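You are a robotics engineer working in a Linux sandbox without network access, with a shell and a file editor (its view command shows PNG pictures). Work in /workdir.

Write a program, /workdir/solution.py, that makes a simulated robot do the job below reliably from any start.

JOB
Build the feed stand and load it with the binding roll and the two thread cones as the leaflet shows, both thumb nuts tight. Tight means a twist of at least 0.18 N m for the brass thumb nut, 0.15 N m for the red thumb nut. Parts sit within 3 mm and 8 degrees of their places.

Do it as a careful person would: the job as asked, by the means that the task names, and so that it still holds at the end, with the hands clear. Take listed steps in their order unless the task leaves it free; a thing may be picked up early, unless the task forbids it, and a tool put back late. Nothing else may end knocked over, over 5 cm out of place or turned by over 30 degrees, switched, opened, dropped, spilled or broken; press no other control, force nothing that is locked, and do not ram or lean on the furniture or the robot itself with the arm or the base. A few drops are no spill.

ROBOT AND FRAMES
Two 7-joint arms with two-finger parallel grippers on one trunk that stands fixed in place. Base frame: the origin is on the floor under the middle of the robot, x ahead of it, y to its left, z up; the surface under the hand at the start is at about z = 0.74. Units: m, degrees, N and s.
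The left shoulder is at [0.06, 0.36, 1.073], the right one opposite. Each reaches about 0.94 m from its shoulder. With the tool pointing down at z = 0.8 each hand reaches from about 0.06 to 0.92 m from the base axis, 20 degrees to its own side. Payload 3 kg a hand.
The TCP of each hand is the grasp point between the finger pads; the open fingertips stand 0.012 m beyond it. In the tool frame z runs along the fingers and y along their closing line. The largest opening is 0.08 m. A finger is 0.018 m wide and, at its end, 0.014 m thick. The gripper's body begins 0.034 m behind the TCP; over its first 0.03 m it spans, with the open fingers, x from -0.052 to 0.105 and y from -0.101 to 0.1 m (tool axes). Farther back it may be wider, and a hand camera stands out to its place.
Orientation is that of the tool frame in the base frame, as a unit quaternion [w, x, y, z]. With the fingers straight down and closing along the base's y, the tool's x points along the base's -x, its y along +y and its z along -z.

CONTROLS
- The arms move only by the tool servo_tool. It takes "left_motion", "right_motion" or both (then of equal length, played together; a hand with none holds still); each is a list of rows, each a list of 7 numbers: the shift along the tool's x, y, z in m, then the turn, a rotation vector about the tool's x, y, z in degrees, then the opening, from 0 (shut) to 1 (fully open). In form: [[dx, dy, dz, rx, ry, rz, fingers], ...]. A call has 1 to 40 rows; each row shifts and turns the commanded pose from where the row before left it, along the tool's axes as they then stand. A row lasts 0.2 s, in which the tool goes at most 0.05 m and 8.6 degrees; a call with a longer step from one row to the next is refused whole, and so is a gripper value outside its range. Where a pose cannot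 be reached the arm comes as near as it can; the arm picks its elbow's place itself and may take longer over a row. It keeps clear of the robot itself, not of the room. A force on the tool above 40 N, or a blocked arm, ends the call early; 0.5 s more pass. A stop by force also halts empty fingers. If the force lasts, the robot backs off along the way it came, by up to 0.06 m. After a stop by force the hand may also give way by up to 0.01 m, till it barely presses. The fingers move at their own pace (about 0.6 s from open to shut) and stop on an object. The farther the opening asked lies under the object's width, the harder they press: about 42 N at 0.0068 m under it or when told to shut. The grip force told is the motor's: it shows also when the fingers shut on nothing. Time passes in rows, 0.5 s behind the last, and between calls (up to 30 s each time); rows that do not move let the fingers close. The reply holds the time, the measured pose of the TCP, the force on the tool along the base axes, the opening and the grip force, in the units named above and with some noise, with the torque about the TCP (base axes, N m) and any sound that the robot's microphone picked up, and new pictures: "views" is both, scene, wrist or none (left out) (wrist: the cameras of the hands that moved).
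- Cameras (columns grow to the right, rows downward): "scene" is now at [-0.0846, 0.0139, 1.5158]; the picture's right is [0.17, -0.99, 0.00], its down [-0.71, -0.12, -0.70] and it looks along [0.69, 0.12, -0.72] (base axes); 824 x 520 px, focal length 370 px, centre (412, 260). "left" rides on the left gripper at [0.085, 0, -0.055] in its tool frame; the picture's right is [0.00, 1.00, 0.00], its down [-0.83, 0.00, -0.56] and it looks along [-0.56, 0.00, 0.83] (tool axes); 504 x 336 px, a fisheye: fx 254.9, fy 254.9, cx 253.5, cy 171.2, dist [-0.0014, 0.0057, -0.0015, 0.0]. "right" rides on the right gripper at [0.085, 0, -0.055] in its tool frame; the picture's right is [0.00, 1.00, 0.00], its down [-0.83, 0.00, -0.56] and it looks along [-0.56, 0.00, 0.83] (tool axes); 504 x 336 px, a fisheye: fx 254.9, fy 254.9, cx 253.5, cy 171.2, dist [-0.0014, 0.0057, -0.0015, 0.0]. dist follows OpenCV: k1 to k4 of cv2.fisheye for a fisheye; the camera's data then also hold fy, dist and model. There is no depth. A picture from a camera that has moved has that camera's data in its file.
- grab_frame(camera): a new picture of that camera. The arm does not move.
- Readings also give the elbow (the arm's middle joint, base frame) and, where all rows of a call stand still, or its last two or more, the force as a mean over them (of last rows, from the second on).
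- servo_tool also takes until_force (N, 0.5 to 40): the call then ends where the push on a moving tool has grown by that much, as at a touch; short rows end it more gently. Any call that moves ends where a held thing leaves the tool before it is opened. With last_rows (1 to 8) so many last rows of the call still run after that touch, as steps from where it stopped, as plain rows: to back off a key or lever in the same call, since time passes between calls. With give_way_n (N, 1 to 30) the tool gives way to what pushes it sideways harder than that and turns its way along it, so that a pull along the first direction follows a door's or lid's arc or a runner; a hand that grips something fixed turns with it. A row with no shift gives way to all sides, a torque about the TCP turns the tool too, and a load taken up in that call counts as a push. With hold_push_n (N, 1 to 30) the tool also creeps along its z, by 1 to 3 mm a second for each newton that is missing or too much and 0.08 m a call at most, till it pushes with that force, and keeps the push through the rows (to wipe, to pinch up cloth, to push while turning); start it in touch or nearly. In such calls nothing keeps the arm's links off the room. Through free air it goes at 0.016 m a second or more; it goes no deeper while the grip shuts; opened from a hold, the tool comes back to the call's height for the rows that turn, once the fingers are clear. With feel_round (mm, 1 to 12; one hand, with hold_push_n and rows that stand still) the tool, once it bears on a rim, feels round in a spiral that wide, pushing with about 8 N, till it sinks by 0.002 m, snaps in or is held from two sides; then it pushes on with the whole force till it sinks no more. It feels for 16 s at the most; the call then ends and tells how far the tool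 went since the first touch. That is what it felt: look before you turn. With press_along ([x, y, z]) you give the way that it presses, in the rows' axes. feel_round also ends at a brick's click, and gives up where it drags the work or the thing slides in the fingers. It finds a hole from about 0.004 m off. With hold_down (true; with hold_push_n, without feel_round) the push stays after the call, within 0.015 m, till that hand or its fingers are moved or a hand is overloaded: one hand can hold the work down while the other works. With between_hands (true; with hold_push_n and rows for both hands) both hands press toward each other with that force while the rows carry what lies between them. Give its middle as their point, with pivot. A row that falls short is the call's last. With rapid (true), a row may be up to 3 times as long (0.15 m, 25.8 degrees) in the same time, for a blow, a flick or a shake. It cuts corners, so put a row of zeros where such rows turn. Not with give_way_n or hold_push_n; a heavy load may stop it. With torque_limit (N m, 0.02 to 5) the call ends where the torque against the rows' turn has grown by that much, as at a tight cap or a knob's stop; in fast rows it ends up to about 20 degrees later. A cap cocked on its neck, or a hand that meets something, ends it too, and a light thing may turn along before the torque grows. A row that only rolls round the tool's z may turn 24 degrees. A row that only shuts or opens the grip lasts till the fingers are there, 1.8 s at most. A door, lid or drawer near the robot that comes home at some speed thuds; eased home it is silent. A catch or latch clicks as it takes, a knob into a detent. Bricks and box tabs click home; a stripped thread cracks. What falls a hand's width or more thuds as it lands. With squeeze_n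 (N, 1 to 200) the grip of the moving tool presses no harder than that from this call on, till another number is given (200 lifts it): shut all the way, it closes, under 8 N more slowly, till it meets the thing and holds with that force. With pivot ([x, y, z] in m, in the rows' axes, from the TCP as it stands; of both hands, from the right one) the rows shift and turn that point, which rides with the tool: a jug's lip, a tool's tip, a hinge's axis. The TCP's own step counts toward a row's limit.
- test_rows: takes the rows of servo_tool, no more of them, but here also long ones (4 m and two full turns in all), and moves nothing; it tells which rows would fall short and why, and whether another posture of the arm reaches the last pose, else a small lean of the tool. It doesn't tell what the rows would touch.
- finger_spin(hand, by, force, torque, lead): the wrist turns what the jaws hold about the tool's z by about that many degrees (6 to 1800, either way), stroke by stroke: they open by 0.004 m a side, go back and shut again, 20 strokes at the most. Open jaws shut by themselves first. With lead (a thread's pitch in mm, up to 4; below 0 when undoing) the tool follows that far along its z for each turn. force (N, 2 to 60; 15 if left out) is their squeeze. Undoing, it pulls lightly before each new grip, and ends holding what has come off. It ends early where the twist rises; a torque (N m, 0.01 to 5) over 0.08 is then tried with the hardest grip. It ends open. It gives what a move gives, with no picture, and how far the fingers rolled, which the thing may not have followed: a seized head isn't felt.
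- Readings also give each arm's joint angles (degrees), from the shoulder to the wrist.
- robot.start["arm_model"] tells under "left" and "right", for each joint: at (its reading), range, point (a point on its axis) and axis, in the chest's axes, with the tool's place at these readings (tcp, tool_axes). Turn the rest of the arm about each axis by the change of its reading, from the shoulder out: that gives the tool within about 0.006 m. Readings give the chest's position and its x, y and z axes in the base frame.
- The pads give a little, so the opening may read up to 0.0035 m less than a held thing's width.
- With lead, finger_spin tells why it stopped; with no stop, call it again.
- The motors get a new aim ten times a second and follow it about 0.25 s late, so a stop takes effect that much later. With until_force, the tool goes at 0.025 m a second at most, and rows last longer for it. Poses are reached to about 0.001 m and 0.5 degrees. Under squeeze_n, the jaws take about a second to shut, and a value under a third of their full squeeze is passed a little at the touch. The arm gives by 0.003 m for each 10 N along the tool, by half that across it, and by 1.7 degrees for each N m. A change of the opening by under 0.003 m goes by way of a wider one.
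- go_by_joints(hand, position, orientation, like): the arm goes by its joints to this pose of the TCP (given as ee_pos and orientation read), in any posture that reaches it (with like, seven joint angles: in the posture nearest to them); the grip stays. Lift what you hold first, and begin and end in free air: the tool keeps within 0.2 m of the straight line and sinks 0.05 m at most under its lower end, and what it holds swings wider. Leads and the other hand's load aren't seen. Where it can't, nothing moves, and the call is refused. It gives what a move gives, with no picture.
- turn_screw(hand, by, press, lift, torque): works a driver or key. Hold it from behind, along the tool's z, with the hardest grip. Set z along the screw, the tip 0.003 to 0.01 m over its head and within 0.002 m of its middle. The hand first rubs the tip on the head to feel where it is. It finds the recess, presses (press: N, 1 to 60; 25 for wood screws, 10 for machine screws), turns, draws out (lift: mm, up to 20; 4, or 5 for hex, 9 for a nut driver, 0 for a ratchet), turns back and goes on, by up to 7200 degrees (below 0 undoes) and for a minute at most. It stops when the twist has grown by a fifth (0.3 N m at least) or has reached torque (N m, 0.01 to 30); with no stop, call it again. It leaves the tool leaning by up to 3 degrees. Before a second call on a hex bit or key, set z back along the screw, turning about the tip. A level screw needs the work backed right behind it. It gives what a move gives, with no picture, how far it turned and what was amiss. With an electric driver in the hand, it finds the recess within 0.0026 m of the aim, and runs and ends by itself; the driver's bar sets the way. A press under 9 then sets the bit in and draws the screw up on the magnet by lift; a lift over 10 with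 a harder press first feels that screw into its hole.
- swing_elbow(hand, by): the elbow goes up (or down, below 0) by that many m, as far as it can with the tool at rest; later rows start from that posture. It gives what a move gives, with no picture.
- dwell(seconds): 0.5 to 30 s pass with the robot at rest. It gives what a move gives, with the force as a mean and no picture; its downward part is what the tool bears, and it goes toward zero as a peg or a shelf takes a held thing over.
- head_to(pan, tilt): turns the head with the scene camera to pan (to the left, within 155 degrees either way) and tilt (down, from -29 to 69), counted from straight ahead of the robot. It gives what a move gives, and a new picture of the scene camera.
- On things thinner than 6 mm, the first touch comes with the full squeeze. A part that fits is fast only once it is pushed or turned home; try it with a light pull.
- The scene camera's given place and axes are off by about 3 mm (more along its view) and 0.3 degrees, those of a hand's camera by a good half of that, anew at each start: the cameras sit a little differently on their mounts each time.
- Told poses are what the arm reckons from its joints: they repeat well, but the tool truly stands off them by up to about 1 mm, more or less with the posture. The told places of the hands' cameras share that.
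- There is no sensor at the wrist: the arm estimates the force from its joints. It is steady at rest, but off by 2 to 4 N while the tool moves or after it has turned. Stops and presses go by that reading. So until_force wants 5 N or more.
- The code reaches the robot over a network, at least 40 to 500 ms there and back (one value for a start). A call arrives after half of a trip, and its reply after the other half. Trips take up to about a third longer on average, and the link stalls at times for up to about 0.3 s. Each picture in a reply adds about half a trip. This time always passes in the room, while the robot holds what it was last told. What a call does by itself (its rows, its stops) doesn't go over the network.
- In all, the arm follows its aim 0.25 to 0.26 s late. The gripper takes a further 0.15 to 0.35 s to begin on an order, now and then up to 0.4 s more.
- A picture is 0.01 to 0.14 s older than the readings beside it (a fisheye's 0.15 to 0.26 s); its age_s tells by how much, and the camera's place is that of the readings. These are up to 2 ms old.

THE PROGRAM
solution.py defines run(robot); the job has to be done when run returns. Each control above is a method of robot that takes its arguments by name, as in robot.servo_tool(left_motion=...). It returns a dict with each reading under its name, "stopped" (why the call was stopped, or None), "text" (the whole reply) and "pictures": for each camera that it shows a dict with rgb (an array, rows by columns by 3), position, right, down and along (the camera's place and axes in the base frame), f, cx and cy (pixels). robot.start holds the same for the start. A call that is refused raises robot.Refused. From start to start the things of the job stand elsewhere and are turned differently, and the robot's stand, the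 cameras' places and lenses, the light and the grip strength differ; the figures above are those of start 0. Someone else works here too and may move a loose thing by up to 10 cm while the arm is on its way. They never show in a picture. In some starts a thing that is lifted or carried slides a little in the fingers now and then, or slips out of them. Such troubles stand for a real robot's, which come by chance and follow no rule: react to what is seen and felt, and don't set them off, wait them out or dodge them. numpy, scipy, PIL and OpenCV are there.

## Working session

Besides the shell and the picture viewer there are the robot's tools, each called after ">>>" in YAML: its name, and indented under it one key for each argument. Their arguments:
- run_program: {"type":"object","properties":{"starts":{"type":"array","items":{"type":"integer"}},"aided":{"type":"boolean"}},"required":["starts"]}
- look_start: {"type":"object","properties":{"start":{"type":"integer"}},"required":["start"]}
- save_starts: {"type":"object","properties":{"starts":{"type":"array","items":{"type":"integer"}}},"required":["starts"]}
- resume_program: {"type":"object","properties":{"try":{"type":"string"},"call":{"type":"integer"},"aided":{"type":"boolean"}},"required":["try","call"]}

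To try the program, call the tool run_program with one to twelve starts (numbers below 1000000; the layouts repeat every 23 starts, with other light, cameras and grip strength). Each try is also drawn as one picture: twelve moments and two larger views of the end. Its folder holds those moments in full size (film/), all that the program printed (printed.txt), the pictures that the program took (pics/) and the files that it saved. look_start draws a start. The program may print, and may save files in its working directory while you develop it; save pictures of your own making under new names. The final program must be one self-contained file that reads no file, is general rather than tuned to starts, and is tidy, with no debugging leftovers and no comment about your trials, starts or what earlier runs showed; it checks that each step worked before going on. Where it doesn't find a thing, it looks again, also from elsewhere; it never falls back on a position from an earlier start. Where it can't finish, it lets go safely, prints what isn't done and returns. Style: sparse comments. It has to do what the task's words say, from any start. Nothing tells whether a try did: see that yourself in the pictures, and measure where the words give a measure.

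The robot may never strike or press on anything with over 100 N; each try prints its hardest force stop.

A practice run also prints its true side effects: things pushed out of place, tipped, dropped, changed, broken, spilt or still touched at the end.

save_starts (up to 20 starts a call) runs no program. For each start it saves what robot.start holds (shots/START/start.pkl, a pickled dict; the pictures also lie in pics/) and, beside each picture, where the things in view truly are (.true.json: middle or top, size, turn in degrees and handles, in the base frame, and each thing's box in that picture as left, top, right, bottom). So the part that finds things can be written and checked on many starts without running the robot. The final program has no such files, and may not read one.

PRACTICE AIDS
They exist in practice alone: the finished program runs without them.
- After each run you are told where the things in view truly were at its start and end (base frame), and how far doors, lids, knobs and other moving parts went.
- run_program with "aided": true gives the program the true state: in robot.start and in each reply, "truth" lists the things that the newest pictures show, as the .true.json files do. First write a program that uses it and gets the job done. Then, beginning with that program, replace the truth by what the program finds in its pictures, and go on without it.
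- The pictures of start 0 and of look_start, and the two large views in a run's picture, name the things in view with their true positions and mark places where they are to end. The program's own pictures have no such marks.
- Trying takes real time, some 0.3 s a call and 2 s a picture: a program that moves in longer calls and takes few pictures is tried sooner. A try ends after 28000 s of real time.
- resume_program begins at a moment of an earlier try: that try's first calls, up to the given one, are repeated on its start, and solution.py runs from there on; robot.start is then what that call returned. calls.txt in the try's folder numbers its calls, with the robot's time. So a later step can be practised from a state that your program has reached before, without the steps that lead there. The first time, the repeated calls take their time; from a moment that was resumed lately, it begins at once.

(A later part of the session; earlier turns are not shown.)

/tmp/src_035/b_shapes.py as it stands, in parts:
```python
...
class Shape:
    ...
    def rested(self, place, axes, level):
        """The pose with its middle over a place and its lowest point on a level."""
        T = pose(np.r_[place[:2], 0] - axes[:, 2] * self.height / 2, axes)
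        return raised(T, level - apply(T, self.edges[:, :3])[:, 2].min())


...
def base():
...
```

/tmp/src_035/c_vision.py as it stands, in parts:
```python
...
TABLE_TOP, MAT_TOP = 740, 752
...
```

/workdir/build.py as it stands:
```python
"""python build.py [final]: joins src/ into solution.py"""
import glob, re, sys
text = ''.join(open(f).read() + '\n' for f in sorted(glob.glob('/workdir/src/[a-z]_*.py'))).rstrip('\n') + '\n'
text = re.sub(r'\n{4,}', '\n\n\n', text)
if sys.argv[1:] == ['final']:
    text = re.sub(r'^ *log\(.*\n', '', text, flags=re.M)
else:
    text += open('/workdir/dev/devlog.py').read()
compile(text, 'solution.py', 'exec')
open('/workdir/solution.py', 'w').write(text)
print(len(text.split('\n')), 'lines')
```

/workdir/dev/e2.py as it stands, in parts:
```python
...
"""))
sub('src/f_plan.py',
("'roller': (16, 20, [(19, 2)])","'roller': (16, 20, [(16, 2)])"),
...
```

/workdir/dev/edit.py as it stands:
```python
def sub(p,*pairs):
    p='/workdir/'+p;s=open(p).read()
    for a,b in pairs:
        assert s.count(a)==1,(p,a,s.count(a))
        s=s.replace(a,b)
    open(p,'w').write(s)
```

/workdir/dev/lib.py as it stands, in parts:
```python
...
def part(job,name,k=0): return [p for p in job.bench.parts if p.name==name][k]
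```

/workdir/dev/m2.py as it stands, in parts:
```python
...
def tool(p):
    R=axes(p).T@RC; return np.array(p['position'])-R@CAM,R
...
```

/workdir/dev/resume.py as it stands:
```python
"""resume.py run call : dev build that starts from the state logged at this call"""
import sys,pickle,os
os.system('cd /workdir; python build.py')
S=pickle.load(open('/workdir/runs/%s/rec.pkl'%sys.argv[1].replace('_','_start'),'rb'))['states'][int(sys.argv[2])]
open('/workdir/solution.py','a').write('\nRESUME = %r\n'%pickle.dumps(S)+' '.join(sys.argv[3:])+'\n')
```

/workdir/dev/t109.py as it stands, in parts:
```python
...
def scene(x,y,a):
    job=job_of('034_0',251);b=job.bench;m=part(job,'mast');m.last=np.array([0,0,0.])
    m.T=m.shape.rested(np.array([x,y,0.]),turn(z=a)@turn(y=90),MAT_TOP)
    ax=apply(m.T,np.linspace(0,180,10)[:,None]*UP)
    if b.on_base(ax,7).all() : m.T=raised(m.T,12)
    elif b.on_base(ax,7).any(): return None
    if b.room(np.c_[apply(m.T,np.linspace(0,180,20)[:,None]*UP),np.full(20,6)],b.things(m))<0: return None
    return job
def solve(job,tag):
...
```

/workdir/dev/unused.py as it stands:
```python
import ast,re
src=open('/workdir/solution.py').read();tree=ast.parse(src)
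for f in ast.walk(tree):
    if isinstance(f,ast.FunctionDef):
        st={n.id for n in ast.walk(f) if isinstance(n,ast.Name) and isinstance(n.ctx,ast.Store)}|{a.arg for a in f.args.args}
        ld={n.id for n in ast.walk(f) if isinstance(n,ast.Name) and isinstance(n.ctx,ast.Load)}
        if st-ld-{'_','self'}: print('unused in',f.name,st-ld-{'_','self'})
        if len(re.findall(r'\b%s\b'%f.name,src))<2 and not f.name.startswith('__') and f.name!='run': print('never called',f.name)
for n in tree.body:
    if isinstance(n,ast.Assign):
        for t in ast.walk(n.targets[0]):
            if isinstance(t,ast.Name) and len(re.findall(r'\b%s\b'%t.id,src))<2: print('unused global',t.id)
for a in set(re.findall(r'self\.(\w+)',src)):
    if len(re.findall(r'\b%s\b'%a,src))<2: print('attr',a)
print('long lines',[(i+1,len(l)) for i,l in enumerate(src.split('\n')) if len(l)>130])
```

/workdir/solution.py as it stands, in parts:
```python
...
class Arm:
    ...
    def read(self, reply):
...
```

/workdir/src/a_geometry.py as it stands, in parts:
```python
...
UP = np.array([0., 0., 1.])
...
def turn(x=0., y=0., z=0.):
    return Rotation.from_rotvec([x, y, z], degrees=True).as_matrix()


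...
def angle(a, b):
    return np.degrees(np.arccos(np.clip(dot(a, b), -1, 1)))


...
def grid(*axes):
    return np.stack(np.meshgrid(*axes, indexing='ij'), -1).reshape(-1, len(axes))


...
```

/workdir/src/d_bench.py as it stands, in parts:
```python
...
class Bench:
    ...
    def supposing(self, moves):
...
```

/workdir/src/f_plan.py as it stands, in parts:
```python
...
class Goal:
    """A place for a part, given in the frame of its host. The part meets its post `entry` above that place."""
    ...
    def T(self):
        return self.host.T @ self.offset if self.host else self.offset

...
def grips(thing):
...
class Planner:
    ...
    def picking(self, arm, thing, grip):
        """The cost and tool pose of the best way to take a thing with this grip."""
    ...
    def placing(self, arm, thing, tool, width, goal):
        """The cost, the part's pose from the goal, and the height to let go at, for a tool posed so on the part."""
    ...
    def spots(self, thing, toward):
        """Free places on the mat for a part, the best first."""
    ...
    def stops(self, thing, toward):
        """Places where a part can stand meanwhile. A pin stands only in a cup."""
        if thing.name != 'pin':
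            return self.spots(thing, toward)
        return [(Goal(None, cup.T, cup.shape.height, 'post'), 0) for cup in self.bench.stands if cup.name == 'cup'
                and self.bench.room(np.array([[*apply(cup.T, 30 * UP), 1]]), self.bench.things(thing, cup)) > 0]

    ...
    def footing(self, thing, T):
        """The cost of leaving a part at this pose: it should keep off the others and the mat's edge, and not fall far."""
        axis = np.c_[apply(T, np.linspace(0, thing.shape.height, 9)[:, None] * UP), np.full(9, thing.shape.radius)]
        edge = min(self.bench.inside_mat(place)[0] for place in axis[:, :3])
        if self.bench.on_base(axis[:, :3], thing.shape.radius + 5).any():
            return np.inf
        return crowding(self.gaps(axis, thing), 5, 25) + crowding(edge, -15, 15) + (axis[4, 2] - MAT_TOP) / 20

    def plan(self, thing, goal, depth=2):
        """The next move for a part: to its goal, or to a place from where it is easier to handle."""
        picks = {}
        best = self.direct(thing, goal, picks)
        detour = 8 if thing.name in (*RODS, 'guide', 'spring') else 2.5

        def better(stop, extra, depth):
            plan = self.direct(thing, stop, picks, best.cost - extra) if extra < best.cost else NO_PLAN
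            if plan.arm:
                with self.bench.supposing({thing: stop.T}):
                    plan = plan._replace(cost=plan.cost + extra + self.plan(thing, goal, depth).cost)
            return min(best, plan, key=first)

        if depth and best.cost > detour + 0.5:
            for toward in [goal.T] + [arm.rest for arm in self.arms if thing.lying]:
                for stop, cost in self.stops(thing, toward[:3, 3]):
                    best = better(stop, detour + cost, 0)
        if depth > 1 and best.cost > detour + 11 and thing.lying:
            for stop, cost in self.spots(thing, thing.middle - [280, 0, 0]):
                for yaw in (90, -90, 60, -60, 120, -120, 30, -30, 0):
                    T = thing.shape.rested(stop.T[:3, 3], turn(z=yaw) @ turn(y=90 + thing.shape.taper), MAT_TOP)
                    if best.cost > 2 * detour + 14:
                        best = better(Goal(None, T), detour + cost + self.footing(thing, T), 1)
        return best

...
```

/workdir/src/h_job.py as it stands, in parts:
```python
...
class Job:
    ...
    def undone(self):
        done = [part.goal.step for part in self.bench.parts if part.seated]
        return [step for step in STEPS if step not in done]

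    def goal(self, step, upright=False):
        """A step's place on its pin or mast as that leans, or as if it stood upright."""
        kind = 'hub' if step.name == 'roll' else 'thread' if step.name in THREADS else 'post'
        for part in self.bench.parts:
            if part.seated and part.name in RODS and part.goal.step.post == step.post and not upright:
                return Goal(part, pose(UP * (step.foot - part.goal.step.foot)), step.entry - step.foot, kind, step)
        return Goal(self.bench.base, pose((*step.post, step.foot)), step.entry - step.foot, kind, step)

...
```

```bash
cd /workdir; cat dev/t109.py | head -60; echo ------; cat dev/t111.py | head -60; sed -n 1,40p runs/037_start0/log.txt | cut -c1-200
```

```text
from t92 import *
def scene(x,y,a):
    job=job_of('034_0',251);b=job.bench;m=part(job,'mast');m.last=np.array([0,0,0.])
    m.T=m.shape.rested(np.array([x,y,0.]),turn(z=a)@turn(y=90),MAT_TOP)
    ax=apply(m.T,np.linspace(0,180,10)[:,None]*UP)
    if b.on_base(ax,7).all() : m.T=raised(m.T,12)
    elif b.on_base(ax,7).any(): return None
    if b.room(np.c_[apply(m.T,np.linspace(0,180,20)[:,None]*UP),np.full(20,6)],b.things(m))<0: return None
    return job
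def solve(job,tag):
    b=job.bench;out=[];t0=time.time()
    for k in range(8):
        step=job.undone()[0];goal=job.goal(step)
        if step.name=='guide': break
        things=[p for p in b.parts if p.name==step.name and not p.seated and p.T is not None]
        p=job.planner.next_move(things,goal);out.append(show(p,goal).replace('cost ','c').replace('pitch ','p').replace('mast ',''))
        if not p.arm or not p.goal: break
        b.take(p.thing);p.thing.T=p.goal.seat;p.thing.goal=p.goal if p.goal.host else None;p.thing.seated=bool(p.goal.host)
    print(tag,'%ds'%(time.time()-t0),' | '.join(out),flush=True)
if __name__=='__main__':
    rng=np.random.default_rng(int(sys.argv[1]));n=0
    cases=[(575,150,90),(575,-30,-90),(593,26,90)] if sys.argv[1]=='0' else []
    while n<int(sys.argv[2]):
        c=cases.pop(0) if cases else (int(rng.uniform(560,860)),int(rng.uniform(-360,150)),int(rng.uniform(-180,180)))
        job=scene(*c)
        if job: solve(job,c);n+=1
------
from t109 import *
for c in [(575,150,90),(575,150,-90),(575,-30,-90),(593,26,90),(585,64,103),(580,120,70),(600,150,90),(560,-20,80),(800,0,90),(790,-60,-80),(621,-226,90),(600,-150,30),(740,-100,90),(635,-20,90)]:
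    job=scene(*c)
    if job: solve(job,c)
   6  1348 TOPPLED
   6  1348 PLAN mast mast right cost 0.4 pitch 0 from [574.0, 61.0, 752.0] 
   8  1354   inspect mast [-3.7, 5.2, -0.1] [0.5, -0.4, -0.4] score 0.29 share 0.05 
  13  1369 streak 0.41827354129692734 [np.float64(0.7634491770523011), np.float64(0.7853309593094631), np.float64(0.6716369793627488), np.float64(0.6666398785388225)]
  13  1369 found mast 0.79 [575.5, 72.2, 758.0] t89 False
  13  1369 PLAN mast mast right cost 9.7 pitch 89 from [576.0, 72.0, 758.0] FETCH
  15  1392   inspect mast [-1.8, -0.2, 0.8] [0.2, 0.1, 0.0] score 0.53 share 0.16 
  16  1396   inspect mast [0.3, -0.6, 0.2] [0.2, -1.0, -0.1] score 0.71 share 0.16 
  19  1400   grip w 11.2 (12.0) F [-1.2, 1.0, 3.0] 41.9
  30  1427 streak 0.4226897991116626 [np.float64(0.837514921666544), np.float64(0.8313892848873632), np.float64(0.7378687307424996), np.float64(0.8439490177753031)]
  30  1427 found mast 0.84 [577.2, 240.5, 758.0] t89 False
  30  1427 PLAN mast mast right cost 9.2 pitch 89 from [577.0, 240.0, 758.0] FETCH
  33  1448   inspect mast [-3.6, -1.6, 1.9] [0.6, 0.1, 0.9] score 0.55 share 0.16 
  35  1456   inspect mast [0.9, -0.1, 0.5] [0.0, -0.1, -0.4] score 0.60 share 0.16 
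  38  1461   grip w 11.2 (12.0) F [0.1, 0.0, 1.5] 42.1
  49  1487 streak 0.43154819331493366 [np.float64(0.8401047205705853), np.float64(0.8482920450937906), np.float64(0.7432933608812491), np.float64(0.753361917718186)]
  49  1487 found mast 0.85 [576.0, 53.7, 758.0] t89 False
  49  1487 PLAN mast mast right cost 9.7 pitch 89 from [576.0, 54.0, 758.0] FETCH
  51  1510   inspect mast [-0.4, -0.5, 0.3] [-0.3, 0.0, -0.2] score 0.63 share 0.19 
  53  1518   inspect mast [-0.1, 2.5, 0.7] [-0.2, -0.1, 0.2] score 0.67 share 0.20 
  56  1522   grip w 10.9 (12.0) F [-0.5, 0.0, 0.7] 41.5
  67  1548 streak 0.44004005870211316 [np.float64(0.8849208561538021), np.float64(0.88519029499066), np.float64(0.7821711207963743), np.float64(0.851200747250095)]
  67  1548 found mast 0.89 [575.8, 27.6, 758.0] t89 False
  67  1548 PLAN mast mast right cost 8.8 pitch 89 from [576.0, 28.0, 758.0] FETCH
  69  1570   inspect mast [-1.0, -0.5, 1.2] [-0.2, -0.2, 0.0] score 0.67 share 0.19 
  71  1578   inspect mast [0.3, -0.5, 0.4] [0.2, -0.2, 0.2] score 0.79 share 0.21 
  74  1582   grip w 10.9 (12.0) F [-0.5, -0.3, -1.4] 42.0
  85  1609 streak 0.4391416457958197 [np.float64(0.8921192782172057), np.float64(0.8913391828229976), np.float64(0.7833963495754154), np.float64(0.8379112364562582)]
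  85  1609 found mast 0.89 [575.6, 30.7, 758.0] t89 False
  85  1609 PLAN mast mast right cost 8.8 pitch 89 from [576.0, 31.0, 758.0] FETCH
  88  1629   inspect mast [-1.1, -0.4, 1.2] [0.2, -0.1, 0.2] score 0.61 share 0.18 
  90  1637   inspect mast [0.5, -0.5, 0.1] [0.2, -0.1, -0.1] score 0.76 share 0.20 
  93  1642   grip w 10.9 (12.0) F [-1.0, -0.4, 0.1] 42.2
 104  1668 streak 0.43534538902544206 [np.float64(0.860206010912891), np.float64(0.8570100496776363), np.float64(0.7836224305429966), np.float64(0.8376880503877703)]
 104  1668 found mast 0.86 [575.5, 31.2, 758.0] t89 False
 104  1668 PLAN mast mast right cost 8.8 pitch 89 from [576.0, 31.0, 758.0] FETCH
 106  1686   inspect mast [-0.8, -1.1, 0.5] [-0.2, 0.0, -0.1] score 0.61 share 0.18 
 108  1694   inspect mast [0.2, 0.1, 0.3] [-0.1, 0.1, 0.1] score 0.74 share 0.20 
 111  1698   grip w 11.2 (12.0) F [1.1, 0.0, 1.5] 42.2
 122  1724 streak 0.4406787457892183 [np.float64(0.8954276164826803), np.float64(0.8977986225178921), np.float64(0.7651627158680357), np.float64(0.8268183688893)]
```

```bash
cd /workdir/dev; cat t92.py | head -50; cat > t112.py <<'EOF'
from t109 import *
for c in [(575,150,90),(575,168,90),(575,126,90),(576,336,90)]:
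    job=scene(*c)
    if job: print(part(job,'mast').T[:3,3].round()); solve(job,c)
EOF
OMP_NUM_THREADS=1 timeout 200 python t112.py | head -20
```

```text
from lib import *
import time
def show(p,goal): return 'none' if not p.arm else '%s %s cost %.1f pitch %d %s'%(p.thing.name,p.arm.side,p.cost,angle(p.grip.tool[:3,2],-UP),'GOAL' if p.goal is goal else 'to %s t%d'%(np.round(p.goal.T[:3,3]),tilt(p.goal.T)) if p.goal else 'FETCH')
def play(n,call,steps=14,fix=None):
    job=job_of(n,call);b=job.bench
    if fix: fix(job)
    for t in b.parts:
        if t.T is not None and not t.goal and not t.standing: b.settle(t,t.T)
    und=job.undone;last=max(STEPS.index(p.goal.step) for p in b.parts if p.seated);skip=[s for s in und() if STEPS.index(s)<last and (s.name!=STEPS[last].name or last>16)]
    job.undone=lambda:[s for s in und() if s not in skip]
    n0=len(job.undone())
    for k in range(steps):
        step=job.undone()[0];goal=job.goal(step)
        things=[p for p in b.parts if p.name==step.name and not p.seated and p.T is not None]
        things=[p for p in things if p.goal] or [p for p in things if b.astray(p)] or things
        if not things: break
        t0=time.time();p=job.planner.next_move(things,goal);print(n,call,step.name,'->',show(p,goal),'%.1fs'%(time.time()-t0))
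        if not p.arm: break
        if not p.goal: p=p._replace(goal=next(job.planner.spots(p.thing,p.thing.middle))[0])
        b.take(p.thing);p.thing.T=p.goal.seat;p.thing.goal=p.goal if p.goal.host else None;p.thing.seated=bool(p.goal.host)
        if len(job.undone())<n0 and not any(t.T is not None and b.astray(t) for t in b.parts): break
if __name__=='__main__':
    for a in sys.argv[1:]:
        n,c=a.split(':');play(n,int(c))
[575.  60. 758.]
(575, 150, 90) 8s right c9.7 p89 FETCH
[575.  78. 758.]
(575, 168, 90) 8s right c9.8 p89 FETCH
[575.  36. 758.]
(575, 126, 90) 8s right c8.8 p89 FETCH
[576. 246. 758.]
(576, 336, 90) 26s left c5.1 p70 FETCH
```

```bash
cd /workdir/dev; nproc; cat > t113.py <<'EOF'
from t109 import *
job=scene(575,150,90);b=job.bench;P=job.planner;m=part(job,'mast');goal=job.goal(job.undone()[0])
print('base',b.base.T[:3,3].round(),'mat',b.mat[:3,3].round())
G=grips(m);print(len(G))
def desc(g): 
    d=g.tool[:3,2]; return 'h%d b%.0f p%d%s'%(g.tool[2,3],np.hypot(*g.tool[:2,3]),angle(d,-UP),'+' if d[0]>0 else '-')
t0=time.time()
for name,gl in [('goal',goal)]+[('stop%s'%s.T[:2,3].round(),s) for tw in [goal.T]+[a.rest for a in job.arms] for s,_ in P.stops(m,tw[:3,3])]:
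    for arm in job.arms:
        ok=[(desc(g),round(c,1)) for g in G if g.tool[:3,2][2]<0.3 and (c:=P.placing(arm,m,g.tool,g.width,gl)[0])<np.inf]
        print(name,arm.side,len(ok),' '.join('%s:%s'%o for o in sorted(ok,key=lambda o:o[1])[:7]),flush=True)
print(time.time()-t0)
EOF
OMP_NUM_THREADS=1 timeout 200 python t113.py | cut -c1-200 | head -50
```

```text
2
base [694.  61. 752.] mat [715.  60. 740.]
140
goal left 0 
goal right 0 
stop[815. -10.] left 0 
stop[815. -10.] right 0 
stop[815.  70.] left 0 
stop[815.  70.] right 0 
stop[815. -90.] left 0 
stop[815. -90.] right 0 
stop[ 675. -170.] left 0 
stop[ 675. -170.] right 0 
stop[ 795. -210.] left 0 
stop[ 795. -210.] right 0 
stop[585. 370.] left 20 h117 b11 p61-:0.1 h117 b11 p61-:0.1 h95 b11 p61-:0.2 h141 b11 p61-:0.2 h70 b11 p61-:0.2 h95 b11 p61-:0.2 h141 b11 p61-:0.2
stop[585. 370.] right 0 
stop[635. 420.] left 0 
stop[635. 420.] right 0 
stop[575. 460.] left 20 h117 b11 p61-:0.0 h117 b11 p61-:0.0 h95 b11 p61-:0.1 h141 b11 p61-:0.1 h70 b11 p61-:0.1 h95 b11 p61-:0.1 h141 b11 p61-:0.1
stop[575. 460.] right 0 
stop[695. 380.] left 0 
stop[695. 380.] right 0 
stop[695. 460.] left 0 
stop[695. 460.] right 0 
stop[ 595. -290.] left 0 
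stop[ 595. -290.] right 16 h117 b11 p61-:0.4 h117 b11 p61-:0.4 h95 b11 p61-:0.5 h141 b11 p61-:0.5 h70 b11 p61-:0.5 h95 b11 p61-:0.5 h141 b11 p61-:0.5
stop[ 665. -340.] left 0 
stop[ 665. -340.] right 0 
stop[ 675. -270.] left 0 
stop[ 675. -270.] right 0 
stop[ 735. -330.] left 0 
stop[ 735. -330.] right 0 
stop[ 665. -200.] left 0 
stop[ 665. -200.] right 0 
2.3680789470672607
```

```bash
cd /workdir/dev; cat > t114.py <<'EOF'
from t109 import *
job=scene(575,150,90);b=job.bench;P=job.planner;m=part(job,'mast');goal=job.goal(job.undone()[0])
G=[g for g in grips(m) if abs(angle(g.tool[:3,2],-UP)-62)<1]
print(len(G));G=G[::3]
t0=time.time();n=0;res=[]
for x,y,a in grid(range(570,870,40),range(-340,480,40),range(-180,180,30)):
    T=m.shape.rested(np.array([x,y,0.]),turn(z=a)@turn(y=90),MAT_TOP)
    f=P.footing(m,T)
    if f==np.inf: continue
    n+=1
    with b.supposing({m:T}):
        arm=job.arms[int(y<60)]
        c=min(P.picking(arm,m,g)[0] for g in G)
    if c<np.inf: res.append((round(c+f,1),round(f,1),x,y,a))
    if time.time()-t0>100: break
print(n,len(res),time.time()-t0)
for r in sorted(res)[:40]: print(*r)
EOF
OMP_NUM_THREADS=1 timeout 200 python t114.py | cut -c1-200 | head -50
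```

```text
20
390 174 32.129140853881836
3.7 0.3 650 380 -30
3.7 0.3 650 380 0
3.7 0.3 650 380 30
3.7 0.3 650 420 -30
3.7 0.3 650 420 0
3.7 0.3 650 420 30
3.7 0.3 650 460 0
3.7 0.3 690 380 -30
3.7 0.3 690 380 0
3.7 0.3 690 420 -30
3.7 0.3 690 420 0
3.7 0.3 690 420 30
3.7 0.3 690 460 0
3.9 0.3 730 380 -60
4.0 0.3 650 -300 -30
4.0 0.3 650 -260 30
4.0 0.3 650 -220 60
4.0 0.3 730 380 -30
4.0 0.3 730 420 -30
4.0 0.3 770 340 -90
4.0 0.3 770 380 -90
4.1 0.3 650 -300 0
4.1 0.3 690 -300 -30
4.1 0.3 690 -300 0
4.1 0.3 810 380 -90
4.2 0.3 650 -220 90
4.2 0.3 690 -220 90
4.2 0.3 730 420 30
4.2 0.3 770 380 -60
4.2 0.3 810 380 -120
4.3 0.3 650 -260 90
4.3 0.3 690 -260 -60
4.3 0.3 690 -260 90
4.3 0.3 730 340 -30
4.3 0.3 770 340 -60
4.3 0.7 730 340 -60
4.3 0.9 690 380 30
4.4 0.3 730 380 0
4.4 0.3 730 420 0
4.4 0.3 770 340 90
```

```bash
cd /workdir; cp -r src /tmp/src_037; python - <<'EOF'
import sys; sys.path.insert(0,'dev')
from edit import sub
sub('src/f_plan.py',("""            for stop, cost in self.spots(thing, thing.middle - [280, 0, 0]):
                for yaw in (90, -90, 60, -60, 120, -120, 30, -30, 0):
                    T = thing.shape.rested(stop.T[:3, 3], turn(z=yaw) @ turn(y=90 + thing.shape.taper), MAT_TOP)
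                    if best.cost > 2 * detour + 14:
                        best = better(Goal(None, T), detour + cost + self.footing(thing, T), 1)
""","""            for toward in [thing.middle - [280, 0, 0]] + [arm.rest[:3, 3] for arm in self.arms if thing.name == 'mast']:
                for stop, cost in self.spots(thing, toward):
                    for yaw in (90, -90, 60, -60, 120, -120, 30, -30, 0):
                        T = thing.shape.rested(stop.T[:3, 3], turn(z=yaw) @ turn(y=90 + thing.shape.taper), MAT_TOP)
                        if best.cost > 3 * detour + 11.5:
                            best = better(Goal(None, T), detour + cost + self.footing(thing, T), 1)
"""))
EOF
python build.py | head -2; cd dev; (OMP_NUM_THREADS=1 timeout 250 python t112.py | cut -c1-260 | head -20) & (OMP_NUM_THREADS=1 timeout 250 python t109.py 1 8 | cut -c1-260 | head -20); wait
```

```text
2064 lines
(844, -200, -27) 11s right c29.2 p89 to [ 645. -340.  758.] t89 | right c13.1 p61 to [ 595. -290.  752.] t0 | right c0.4 p0 GOAL
(696, -291, -34) 4s right c12.6 p61 to [ 595. -290.  752.] t0 | right c0.4 p0 GOAL
(621, -226, 90) 3s left c16.2 p70 to [585. 370. 752.] t0 | left c0.6 p0 GOAL
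(643, -278, 169) 17s right c28.5 p100 to [ 645. -360.  758.] t89 | right c13.1 p61 to [ 595. -290.  752.] t0 | right c0.4 p0 GOAL
(796, -262, 108) 14s right c26.6 p70 to [ 645. -350.  758.] t89 | right c13.1 p61 to [ 595. -290.  752.] t0 | right c0.4 p0 GOAL
(617, -318, 127) 15s right c33.3 p100 to [ 600. -232.  758.] t89 | right c12.8 p61 to [ 595. -290.  752.] t0 | right c0.4 p0 GOAL
(642, -356, 52) 3s right c13.0 p61 to [ 595. -290.  752.] t0 | right c0.4 p0 GOAL
(849, -283, -6) 16s right c29.8 p77 to [ 645. -380.  758.] t89 | right c13.1 p61 to [ 595. -290.  752.] t0 | right c0.4 p0 GOAL
[575.  60. 758.]
(575, 150, 90) 32s left c34.9 p89 to [695. 470. 758.] t89 | left c13.8 p70 to [585. 370. 752.] t0 | left c0.6 p0 GOAL
[575.  78. 758.]
(575, 168, 90) 35s left c34.6 p89 to [695. 470. 758.] t89 | left c13.8 p70 to [585. 370. 752.] t0 | left c0.6 p0 GOAL
[575.  36. 758.]
(575, 126, 90) 38s left c34.0 p89 to [695. 470. 758.] t89 | left c13.8 p70 to [585. 370. 752.] t0 | left c0.6 p0 GOAL
[576. 246. 758.]
(576, 336, 90) 74s left c29.4 p70 to [695. 470. 758.] t89 | left c13.8 p70 to [585. 370. 752.] t0 | left c0.6 p0 GOAL
```

```bash
cd /workdir; python dev/resume.py 034_0 251 "TOPPLE=(0,1)" | head -3; cat /tmp/topple.txt >> solution.py
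```

```text
2064 lines
```

>>> resume_program:
  try: "034_start0"
  call: 600
  aided: true

```text
start 0: the program ran to its end; ended at 1768 s after 180 calls; force stops 0; side effects: none; picture: runs/038_start0/film.png
truly, at the start (base frame, m): red felt washer middle [0.72, 0.292, 0.763], turned -90.0 degrees; white reel flange middle [0.78, 0.45, 0.759], turned 119.0 degrees; small binding roll middle [0.82, 0.298, 0.764], turned -90.0 degrees; yellow reel flange middle [0.615, 0.489, 0.76], turned 170.0 degrees; brake spring middle [0.653, 0.322, 0.769], turned -90.0 degrees; green guide roller middle [0.593, 0.295, 0.776], turned -90.0 degrees; spool pin middle [0.593, -0.155, 0.794], turned -90.0 degrees; spool plate middle [0.835, -0.168, 0.765], turned -90.0 degrees; orange foam pad middle [0.747, -0.168, 0.765], turned -90.0 degrees; cone holder middle [0.838, -0.41, 0.755], turned -167.0 degrees; small black thread cone middle [0.921, -0.357, 0.785], turned -27.0 degrees; spool pin middle [0.593, -0.207, 0.794], turned -90.0 degrees; spool plate middle [0.835, -0.256, 0.765], turned -90.0 degrees; orange foam pad middle [0.747, -0.256, 0.765], turned -90.0 degrees; cone holder middle [0.819, -0.099, 0.772], turned 46.0 degrees; small red thread cone middle [0.665, -0.316, 0.797], turned 133.0 degrees
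truly, at the end (base frame, m): white reel flange middle [0.693, 0.161, 0.775], turned -56.0 degrees; small binding roll middle [0.694, 0.16, 0.783], turned -179.0 degrees; yellow reel flange middle [0.693, 0.161, 0.804], turned 111.0 degrees; brake spring middle [0.694, 0.162, 0.821], turned 0.0 degrees; green guide roller middle [0.638, 0.091, 0.779], turned 169.0 degrees; spool plate middle [0.676, -0.059, 0.786], turned -159.0 degrees; orange foam pad middle [0.676, -0.059, 0.789], turned -66.0 degrees; small black thread cone middle [0.677, 0.039, 0.838], turned 63.0 degrees; spool plate middle [0.677, 0.039, 0.786], turned -70.0 degrees; orange foam pad middle [0.676, 0.039, 0.789], turned 0.0 degrees; small red thread cone middle [0.676, -0.06, 0.838], turned 133.0 degrees; square mast middle [0.74, -0.009, 0.854], turned -90.0 degrees; thread guide arm middle [0.71, -0.009, 0.925], turned -90.0 degrees; brass thumb nut middle [0.693, 0.161, 0.836], turned -55.0 degrees; red thumb nut middle [0.74, -0.009, 0.944], turned -78.0 degrees; door lever middle [0.389, 0.616, 1.021], turned to -0.0 degrees (shut 0.0, open 40.0)
truly, parts that move: door lever turns from 0 (shut) to 40 (open) degrees: -0 at the start, -0 to -0 on the way, -0 at the end
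The feed stand is built and loaded, and both thumb nuts are tight.
```

```bash
cd /workdir/runs/038_start0; cut -c1-200 log.txt | head -70
```

```text
   6  1348 TOPPLED
   6  1348 PLAN mast mast right cost 0.4 pitch 0 from [574.0, 61.0, 752.0] 
   8  1354   inspect mast [-3.9, 1.4, 0.1] [-0.1, 0.1, -1.5] score 0.28 share 0.04 
  13  1369 streak 0.4236910719940587 [np.float64(0.7554489551263615), np.float64(0.7290716326560399), np.float64(0.6589102714707756), np.float64(0.658011009035047)]
  13  1369 found mast 0.76 [574.8, 71.9, 758.0] t89 False
  13  1369 PLAN mast mast left cost 34.5 pitch 89 from [575.0, 72.0, 758.0] to [695.0, 470.0, 758.0]
  14  1401   inspect mast [-0.5, -0.8, 0.1] [-0.2, 0.2, 0.2] score 0.75 share 0.32 
  15  1405   inspect mast [0.1, 0.0, 0.0] [0.1, 0.3, -0.1] score 0.75 share 0.28 
  18  1411   grip w 11.2 (12.0) F [-1.3, 1.5, -0.3] 42.6
  20  1419   hold firm [0.5, -0.3, -0.0] [-0.0, 0.0, 0.1] slid [-1.4, -0.0, -3.1] [0.0, -0.4, 0.0] [0.09, 0.08]  
  22  1423   touch left 2.2 F [-0.5, 0.6, 0.9] z 769.4 stop
  25  1427   inspect mast [-0.0, 1.3, -0.3] [0.2, 0.1, 0.1] score 0.83 share 0.28 
  25  1427 PLAN mast mast left cost 13.8 pitch 70 from [695.0, 472.0, 758.0] to [585.0, 370.0, 752.0]
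  26  1434   inspect mast [0.3, -1.1, 0.1] [0.2, -0.2, 0.1] score 0.61 share 0.22 
  27  1437   inspect mast [-0.1, 0.2, 0.1] [-0.0, -0.3, -0.1] score 0.74 share 0.21 
  30  1441   grip w 11.2 (12.0) F [0.8, -1.3, -0.4] 42.2
  32  1449   hold firm [-0.0, -0.0, -0.4] [0.0, 0.0, -0.0] slid [1.6, -0.0, -1.2] [0.1, -0.2, -0.0] [0.14, 0.14]  
  34  1452   touch left 2.3 F [2.4, 0.7, 1.3] z 846.3 
  37  1457   inspect mast [-0.6, 0.4, -0.0] [0.1, 0.0, 0.4] score 0.68 share 0.30 
  37  1457 PLAN mast mast left cost 0.6 pitch 0 from [585.0, 370.0, 752.0] 
  38  1462   inspect mast [-0.1, -0.4, -0.2] [-0.0, -0.1, 0.4] score 0.67 share 0.29 
  39  1466   inspect mast [0.1, 0.5, 0.3] [0.0, -0.1, -0.4] score 0.74 share 0.28 
  42  1470   grip w 11.7 (12.0) F [0.4, 1.4, 0.2] 42.2
  44  1476   hold firm [-0.6, -0.1, -0.5] [0.0, -0.1, -0.0] slid [0.1, -0.1, -2.5] [0.0, 0.1, -0.0] [0.22, 0.21]  
  44  1476   host base [0.4, 1.2, 0.1] [-0.0, -0.0, 0.0] share 0.81 at [694.2, 62.1, 752.2] t0.0
  46  1480   entry left 0.6 F [0.3, 0.9, -0.6] z 944.8 
  48  1483   down left 0.4 F [-0.7, -0.3, 1.1] z 921.2 
  51  1488   onpost mast [-0.4, 0.5, 0.0] t0.3 score 0.51 share 0.66 
  51  1488 PLAN guide guide left cost 1.8 pitch 17 from [863.0, 182.0, 763.0] 
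  52  1490   inspect guide [-0.0, 0.1, 0.5] [0.6, -0.9, -0.3] score 0.82 share 0.15 
  53  1494   inspect guide [0.1, 0.2, 0.5] [-0.5, -0.1, 0.2] score 0.82 share 0.13 
  56  1498   grip w 19.8 (20.0) F [-2.1, 0.3, -1.8] 24.0
  58  1503   hold firm [0.1, 0.0, 0.0] [-0.0, -0.1, 0.0] slid [3.1, 0.1, -1.4] [-0.1, 1.2, 0.1] [0.05, 0.08]  
  58  1503   host base [0.3, -0.6, 0.1] [-0.0, -0.0, 0.1] share 0.79 at [694.5, 61.5, 752.3] t0.1
  58  1503   host mast [-0.6, 0.5, 0.0] [-0.2, -0.2, -0.2] share 0.75 at [740.4, -9.2, 764.4] t0.1
  60  1507   entry left 1.1 F [-0.5, 0.4, 1.0] z 947.7 
  62  1510   down left 1.4 F [0.4, 0.2, 3.1] z 936.8 
  65  1514   onpost guide [0.1, 0.2, 1.5] t0.2 score 0.69 share 0.64 
  65  1514 PLAN red nut red nut right cost 4.6 pitch 9 from [597.0, -360.0, 752.0] to [675.0, -170.0, 752.0]
  67  1525   inspect red nut [-0.2, 0.1, -0.4] [-4.5, 1.0, -0.0] score 0.90 share 0.20 
  68  1528   inspect red nut [-0.2, -0.8, 0.8] [-0.1, 0.0, -0.1] score 0.91 share 0.17 
  71  1533   grip w 25.2 (25.0) F [-0.1, -0.7, -1.1] 20.3
  73  1538   hold firm [-0.5, 0.3, -0.7] [-0.1, -0.0, 0.0] slid [-0.6, 0.3, -0.5] [-0.1, 0.1, -0.0] [0.14, 0.14]  
  75  1542   touch left 2.0 F [-0.2, -0.7, 1.4] z 771.5 stop
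  78  1546   inspect red nut [0.6, -0.5, -0.1] [-0.0, 0.0, -0.0] score 0.84 share 0.18 
  78  1546 PLAN red nut red nut right cost 0.7 pitch 0 from [675.0, -171.0, 752.0] 
  79  1550   inspect red nut [0.5, 0.4, -0.2] [-0.0, 0.0, -0.0] score 0.86 share 0.19 
  80  1553   inspect red nut [-0.4, -0.3, 0.4] [-0.0, -0.0, 0.0] score 0.89 share 0.17 
  83  1559   grip w 25.2 (25.0) F [-0.4, -0.8, -0.2] 20.3
  85  1564   hold firm [-0.3, 0.1, -0.6] [0.0, -0.0, -0.0] slid [-0.2, 0.1, -0.7] [0.0, 0.1, -0.0] [0.09, 0.09]  
  85  1564   host base [-0.5, -0.4, 0.2] [-0.0, 0.0, -0.0] share 0.55 at [694.0, 61.0, 752.5] t0.1
  85  1564   host mast [1.3, -0.4, -0.0] [0.1, 0.4, -0.3] share 0.60 at [739.8, -9.6, 764.7] t0.4
  87  1568   touch left 0.7 F [0.4, 0.7, 1.3] z 957.6 
  90  1573     stroke 11 w 25.2 F [-1.0, -2.8, 6.4] M [0.4, -0.25, 0.3] z 956.9 13.2
  95  1584     stroke 11 w 25.2 F [-1.7, -3.0, 5.8] M [0.35, -0.41, 0.46] z 956.0 12.4
 100  1595     stroke 11 w 25.2 F [-0.1, -3.7, 3.7] M [0.52, -0.25, 0.32] z 955.8 11.9
 103  1601   host base [-0.4, -0.1, -0.2] [-0.0, -0.0, -0.0] share 0.62 at [693.6, 60.9, 752.3] t0.1
 103  1601   onpost red nut [0.4, 0.0, 3.9] t0.1 score 0.73 share 0.55 
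 106  1607     stroke 11 w 25.0 F [0.6, -3.6, 6.9] M [0.64, -0.3, 0.29] z 954.7 12.2
 111  1618     stroke 11 w 25.0 F [-1.2, -2.7, 3.1] M [0.57, -0.29, 0.41] z 953.4 12.5
 116  1629     stroke 11 w 25.0 F [-1.0, -2.6, 6.3] M [0.31, -0.31, 0.4] z 953.6 11.9
 119  1635   host base [-0.3, 0.0, 0.1] [-0.0, -0.0, -0.1] share 0.61 at [693.3, 60.9, 752.4] t0.2
 119  1635   onpost red nut [0.4, -0.4, 1.7] t0.2 score 0.75 share 0.57 
 122  1643     stroke 11 w 25.0 F [0.0, -3.0, 5.1] M [0.75, -0.42, 0.45] z 952.3 13.3
 127  1656     stroke 11 w 25.0 F [-0.7, -4.0, 2.4] M [0.52, -0.52, 0.4] z 952.6 12.0
 130  1662   host base [0.1, 0.1, 0.1] [-0.0, -0.0, 0.1] share 0.65 at [693.4, 61.0, 752.5] t0.2
 130  1662   onpost red nut [0.3, -0.4, 0.6] t0.0 score 0.74 share 0.57 
 133  1669     stroke 11 w 25.0 F [-0.1, -2.9, 3.6] M [0.58, -0.44, 0.33] z 951.8 11.3
 138  1682     stroke 11 w 25.0 F [-0.6, -2.6, 3.4] M [0.59, -0.39, 0.35] z 951.7 10.2
 141  1688   host base [-0.2, -0.1, 0.0] [-0.0, -0.0, 0.0] share 0.62 at [693.2, 60.9, 752.6] t0.2
```

View /workdir/runs/038_start0/film.png

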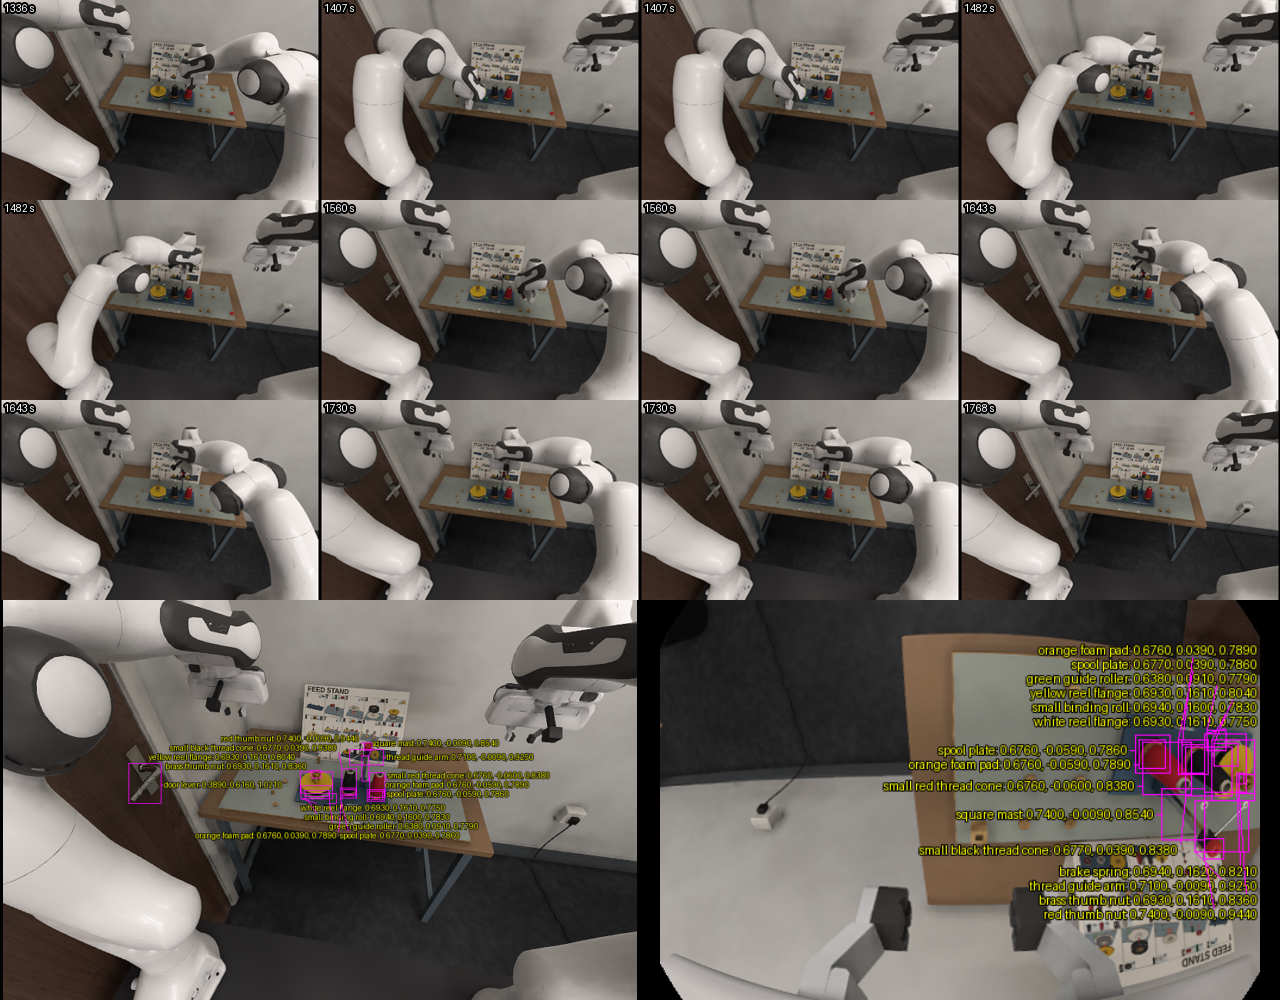

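```bash
cd /workdir; python build.py final; python dev/unused.py | head; diff /tmp/solution_035.py solution.py | head -120
```

```text
1903 lines
long lines []
2c2
< from collections import namedtuple
---
> from collections import Counter, namedtuple
628a629,632
>     def shaky(self):
>         return self.name == 'mast' and not (self.standing or self.goal or self.lying)
> 
>     @property
979c983
<         over = -self.sign * tools[:, 1, 3]
---
>         over = np.maximum(-self.sign * knuckle[:, 1], -self.sign * tools[:, 1, 3] - 50)
981c985
<                 + ramp(over, 120, 260))
---
>                 + ramp(over, 120, 215))
985c989
<         within = (stretch < 715) & (bend > 0) & (twist < 55) & (wound < 148) & (over < 260)
---
>         within = (stretch < 715) & (bend > 0) & (twist < 55) & (wound < 148) & (over < 215)
1127a1132
>         heights += [(share * thing.shape.height, 11.5) for share in shares if thing.name == 'mast']
1172,1173c1177,1181
<         walls = (self.bench.wall_distance(beads[..., :3]) - beads[..., 3]).min(-1)
<         return np.minimum(self.bench.room(beads, self.bench.things(*but)), walls)
---
>         """How far each set of spheres keeps from walls and things. What topples easily gets a wider berth."""
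>         bench, things = self.bench, self.bench.things(*but)
>         walls = (bench.wall_distance(beads[..., :3]) - beads[..., 3]).min(-1)
>         berth = bench.room(beads * [1, 1, 1, 1.6], [thing for thing in things if thing.shaky])
>         return np.minimum.reduce([bench.room(beads, things), berth, walls])
1301,1305c1309,1314
<             for stop, cost in self.spots(thing, thing.middle - [280, 0, 0]):
<                 for yaw in (90, -90, 60, -60, 120, -120, 30, -30, 0):
<                     T = thing.shape.rested(stop.T[:3, 3], turn(z=yaw) @ turn(y=90 + thing.shape.taper), MAT_TOP)
<                     if best.cost > 2 * detour + 14:
<                         best = better(Goal(None, T), detour + cost + self.footing(thing, T), 1)
---
>             for toward in [thing.middle - [280, 0, 0]] + [arm.rest[:3, 3] for arm in self.arms if thing.name == 'mast']:
>                 for stop, cost in self.spots(thing, toward):
>                     for yaw in (90, -90, 60, -60, 120, -120, 30, -30, 0):
>                         T = thing.shape.rested(stop.T[:3, 3], turn(z=yaw) @ turn(y=90 + thing.shape.taper), MAT_TOP)
>                         if best.cost > 3 * detour + 11.5:
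>                             best = better(Goal(None, T), detour + cost + self.footing(thing, T), 1)
1346c1355,1357
<         fast = [part for part in self.bench.parts if part.goal and part.goal.step.post == SPINDLE]
---
>         posts = [SPINDLE] + [part.goal.step.post for part in self.bench.parts if part.goal and part.name == 'pad']
>         fast = [part for part in self.bench.parts if part.goal and part.goal.step.post in posts
>                 and part.name not in ('holder', 'black cone', 'red cone')]
1614c1625
< TRIES = 16
---
> TRIES, REPEATS = 16, 3  # moves for one step, and times that the same trouble is put up with
1868c1879
<         tries = dict.fromkeys(STEPS, 0)
---
>         tries, troubles = Counter(), Counter()
1873c1884
<                 if tries[steps[0]] > TRIES or any(arm.held for arm in self.arms):
---
>                 if tries[steps[0]] > TRIES or max(troubles.values(), default=0) > REPEATS or any(arm.held for arm in self.arms):
1878a1890
>                     troubles[steps[0], str(trouble)] += 1
```

```bash
cd /workdir; cp solution.py /tmp/solution_039.py; rm -rf /tmp/src_039; cp -r src /tmp/src_039; grep -nE "log\(|pickle|open\(|truth|TOPPLE" solution.py | head; python -c "import ast;ast.parse(open('solution.py').read());print('ok')"
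```

```text
364:        logs = np.log(cv2.GaussianBlur(rgb, (0, 0), 0.8) + 8)
ok
```

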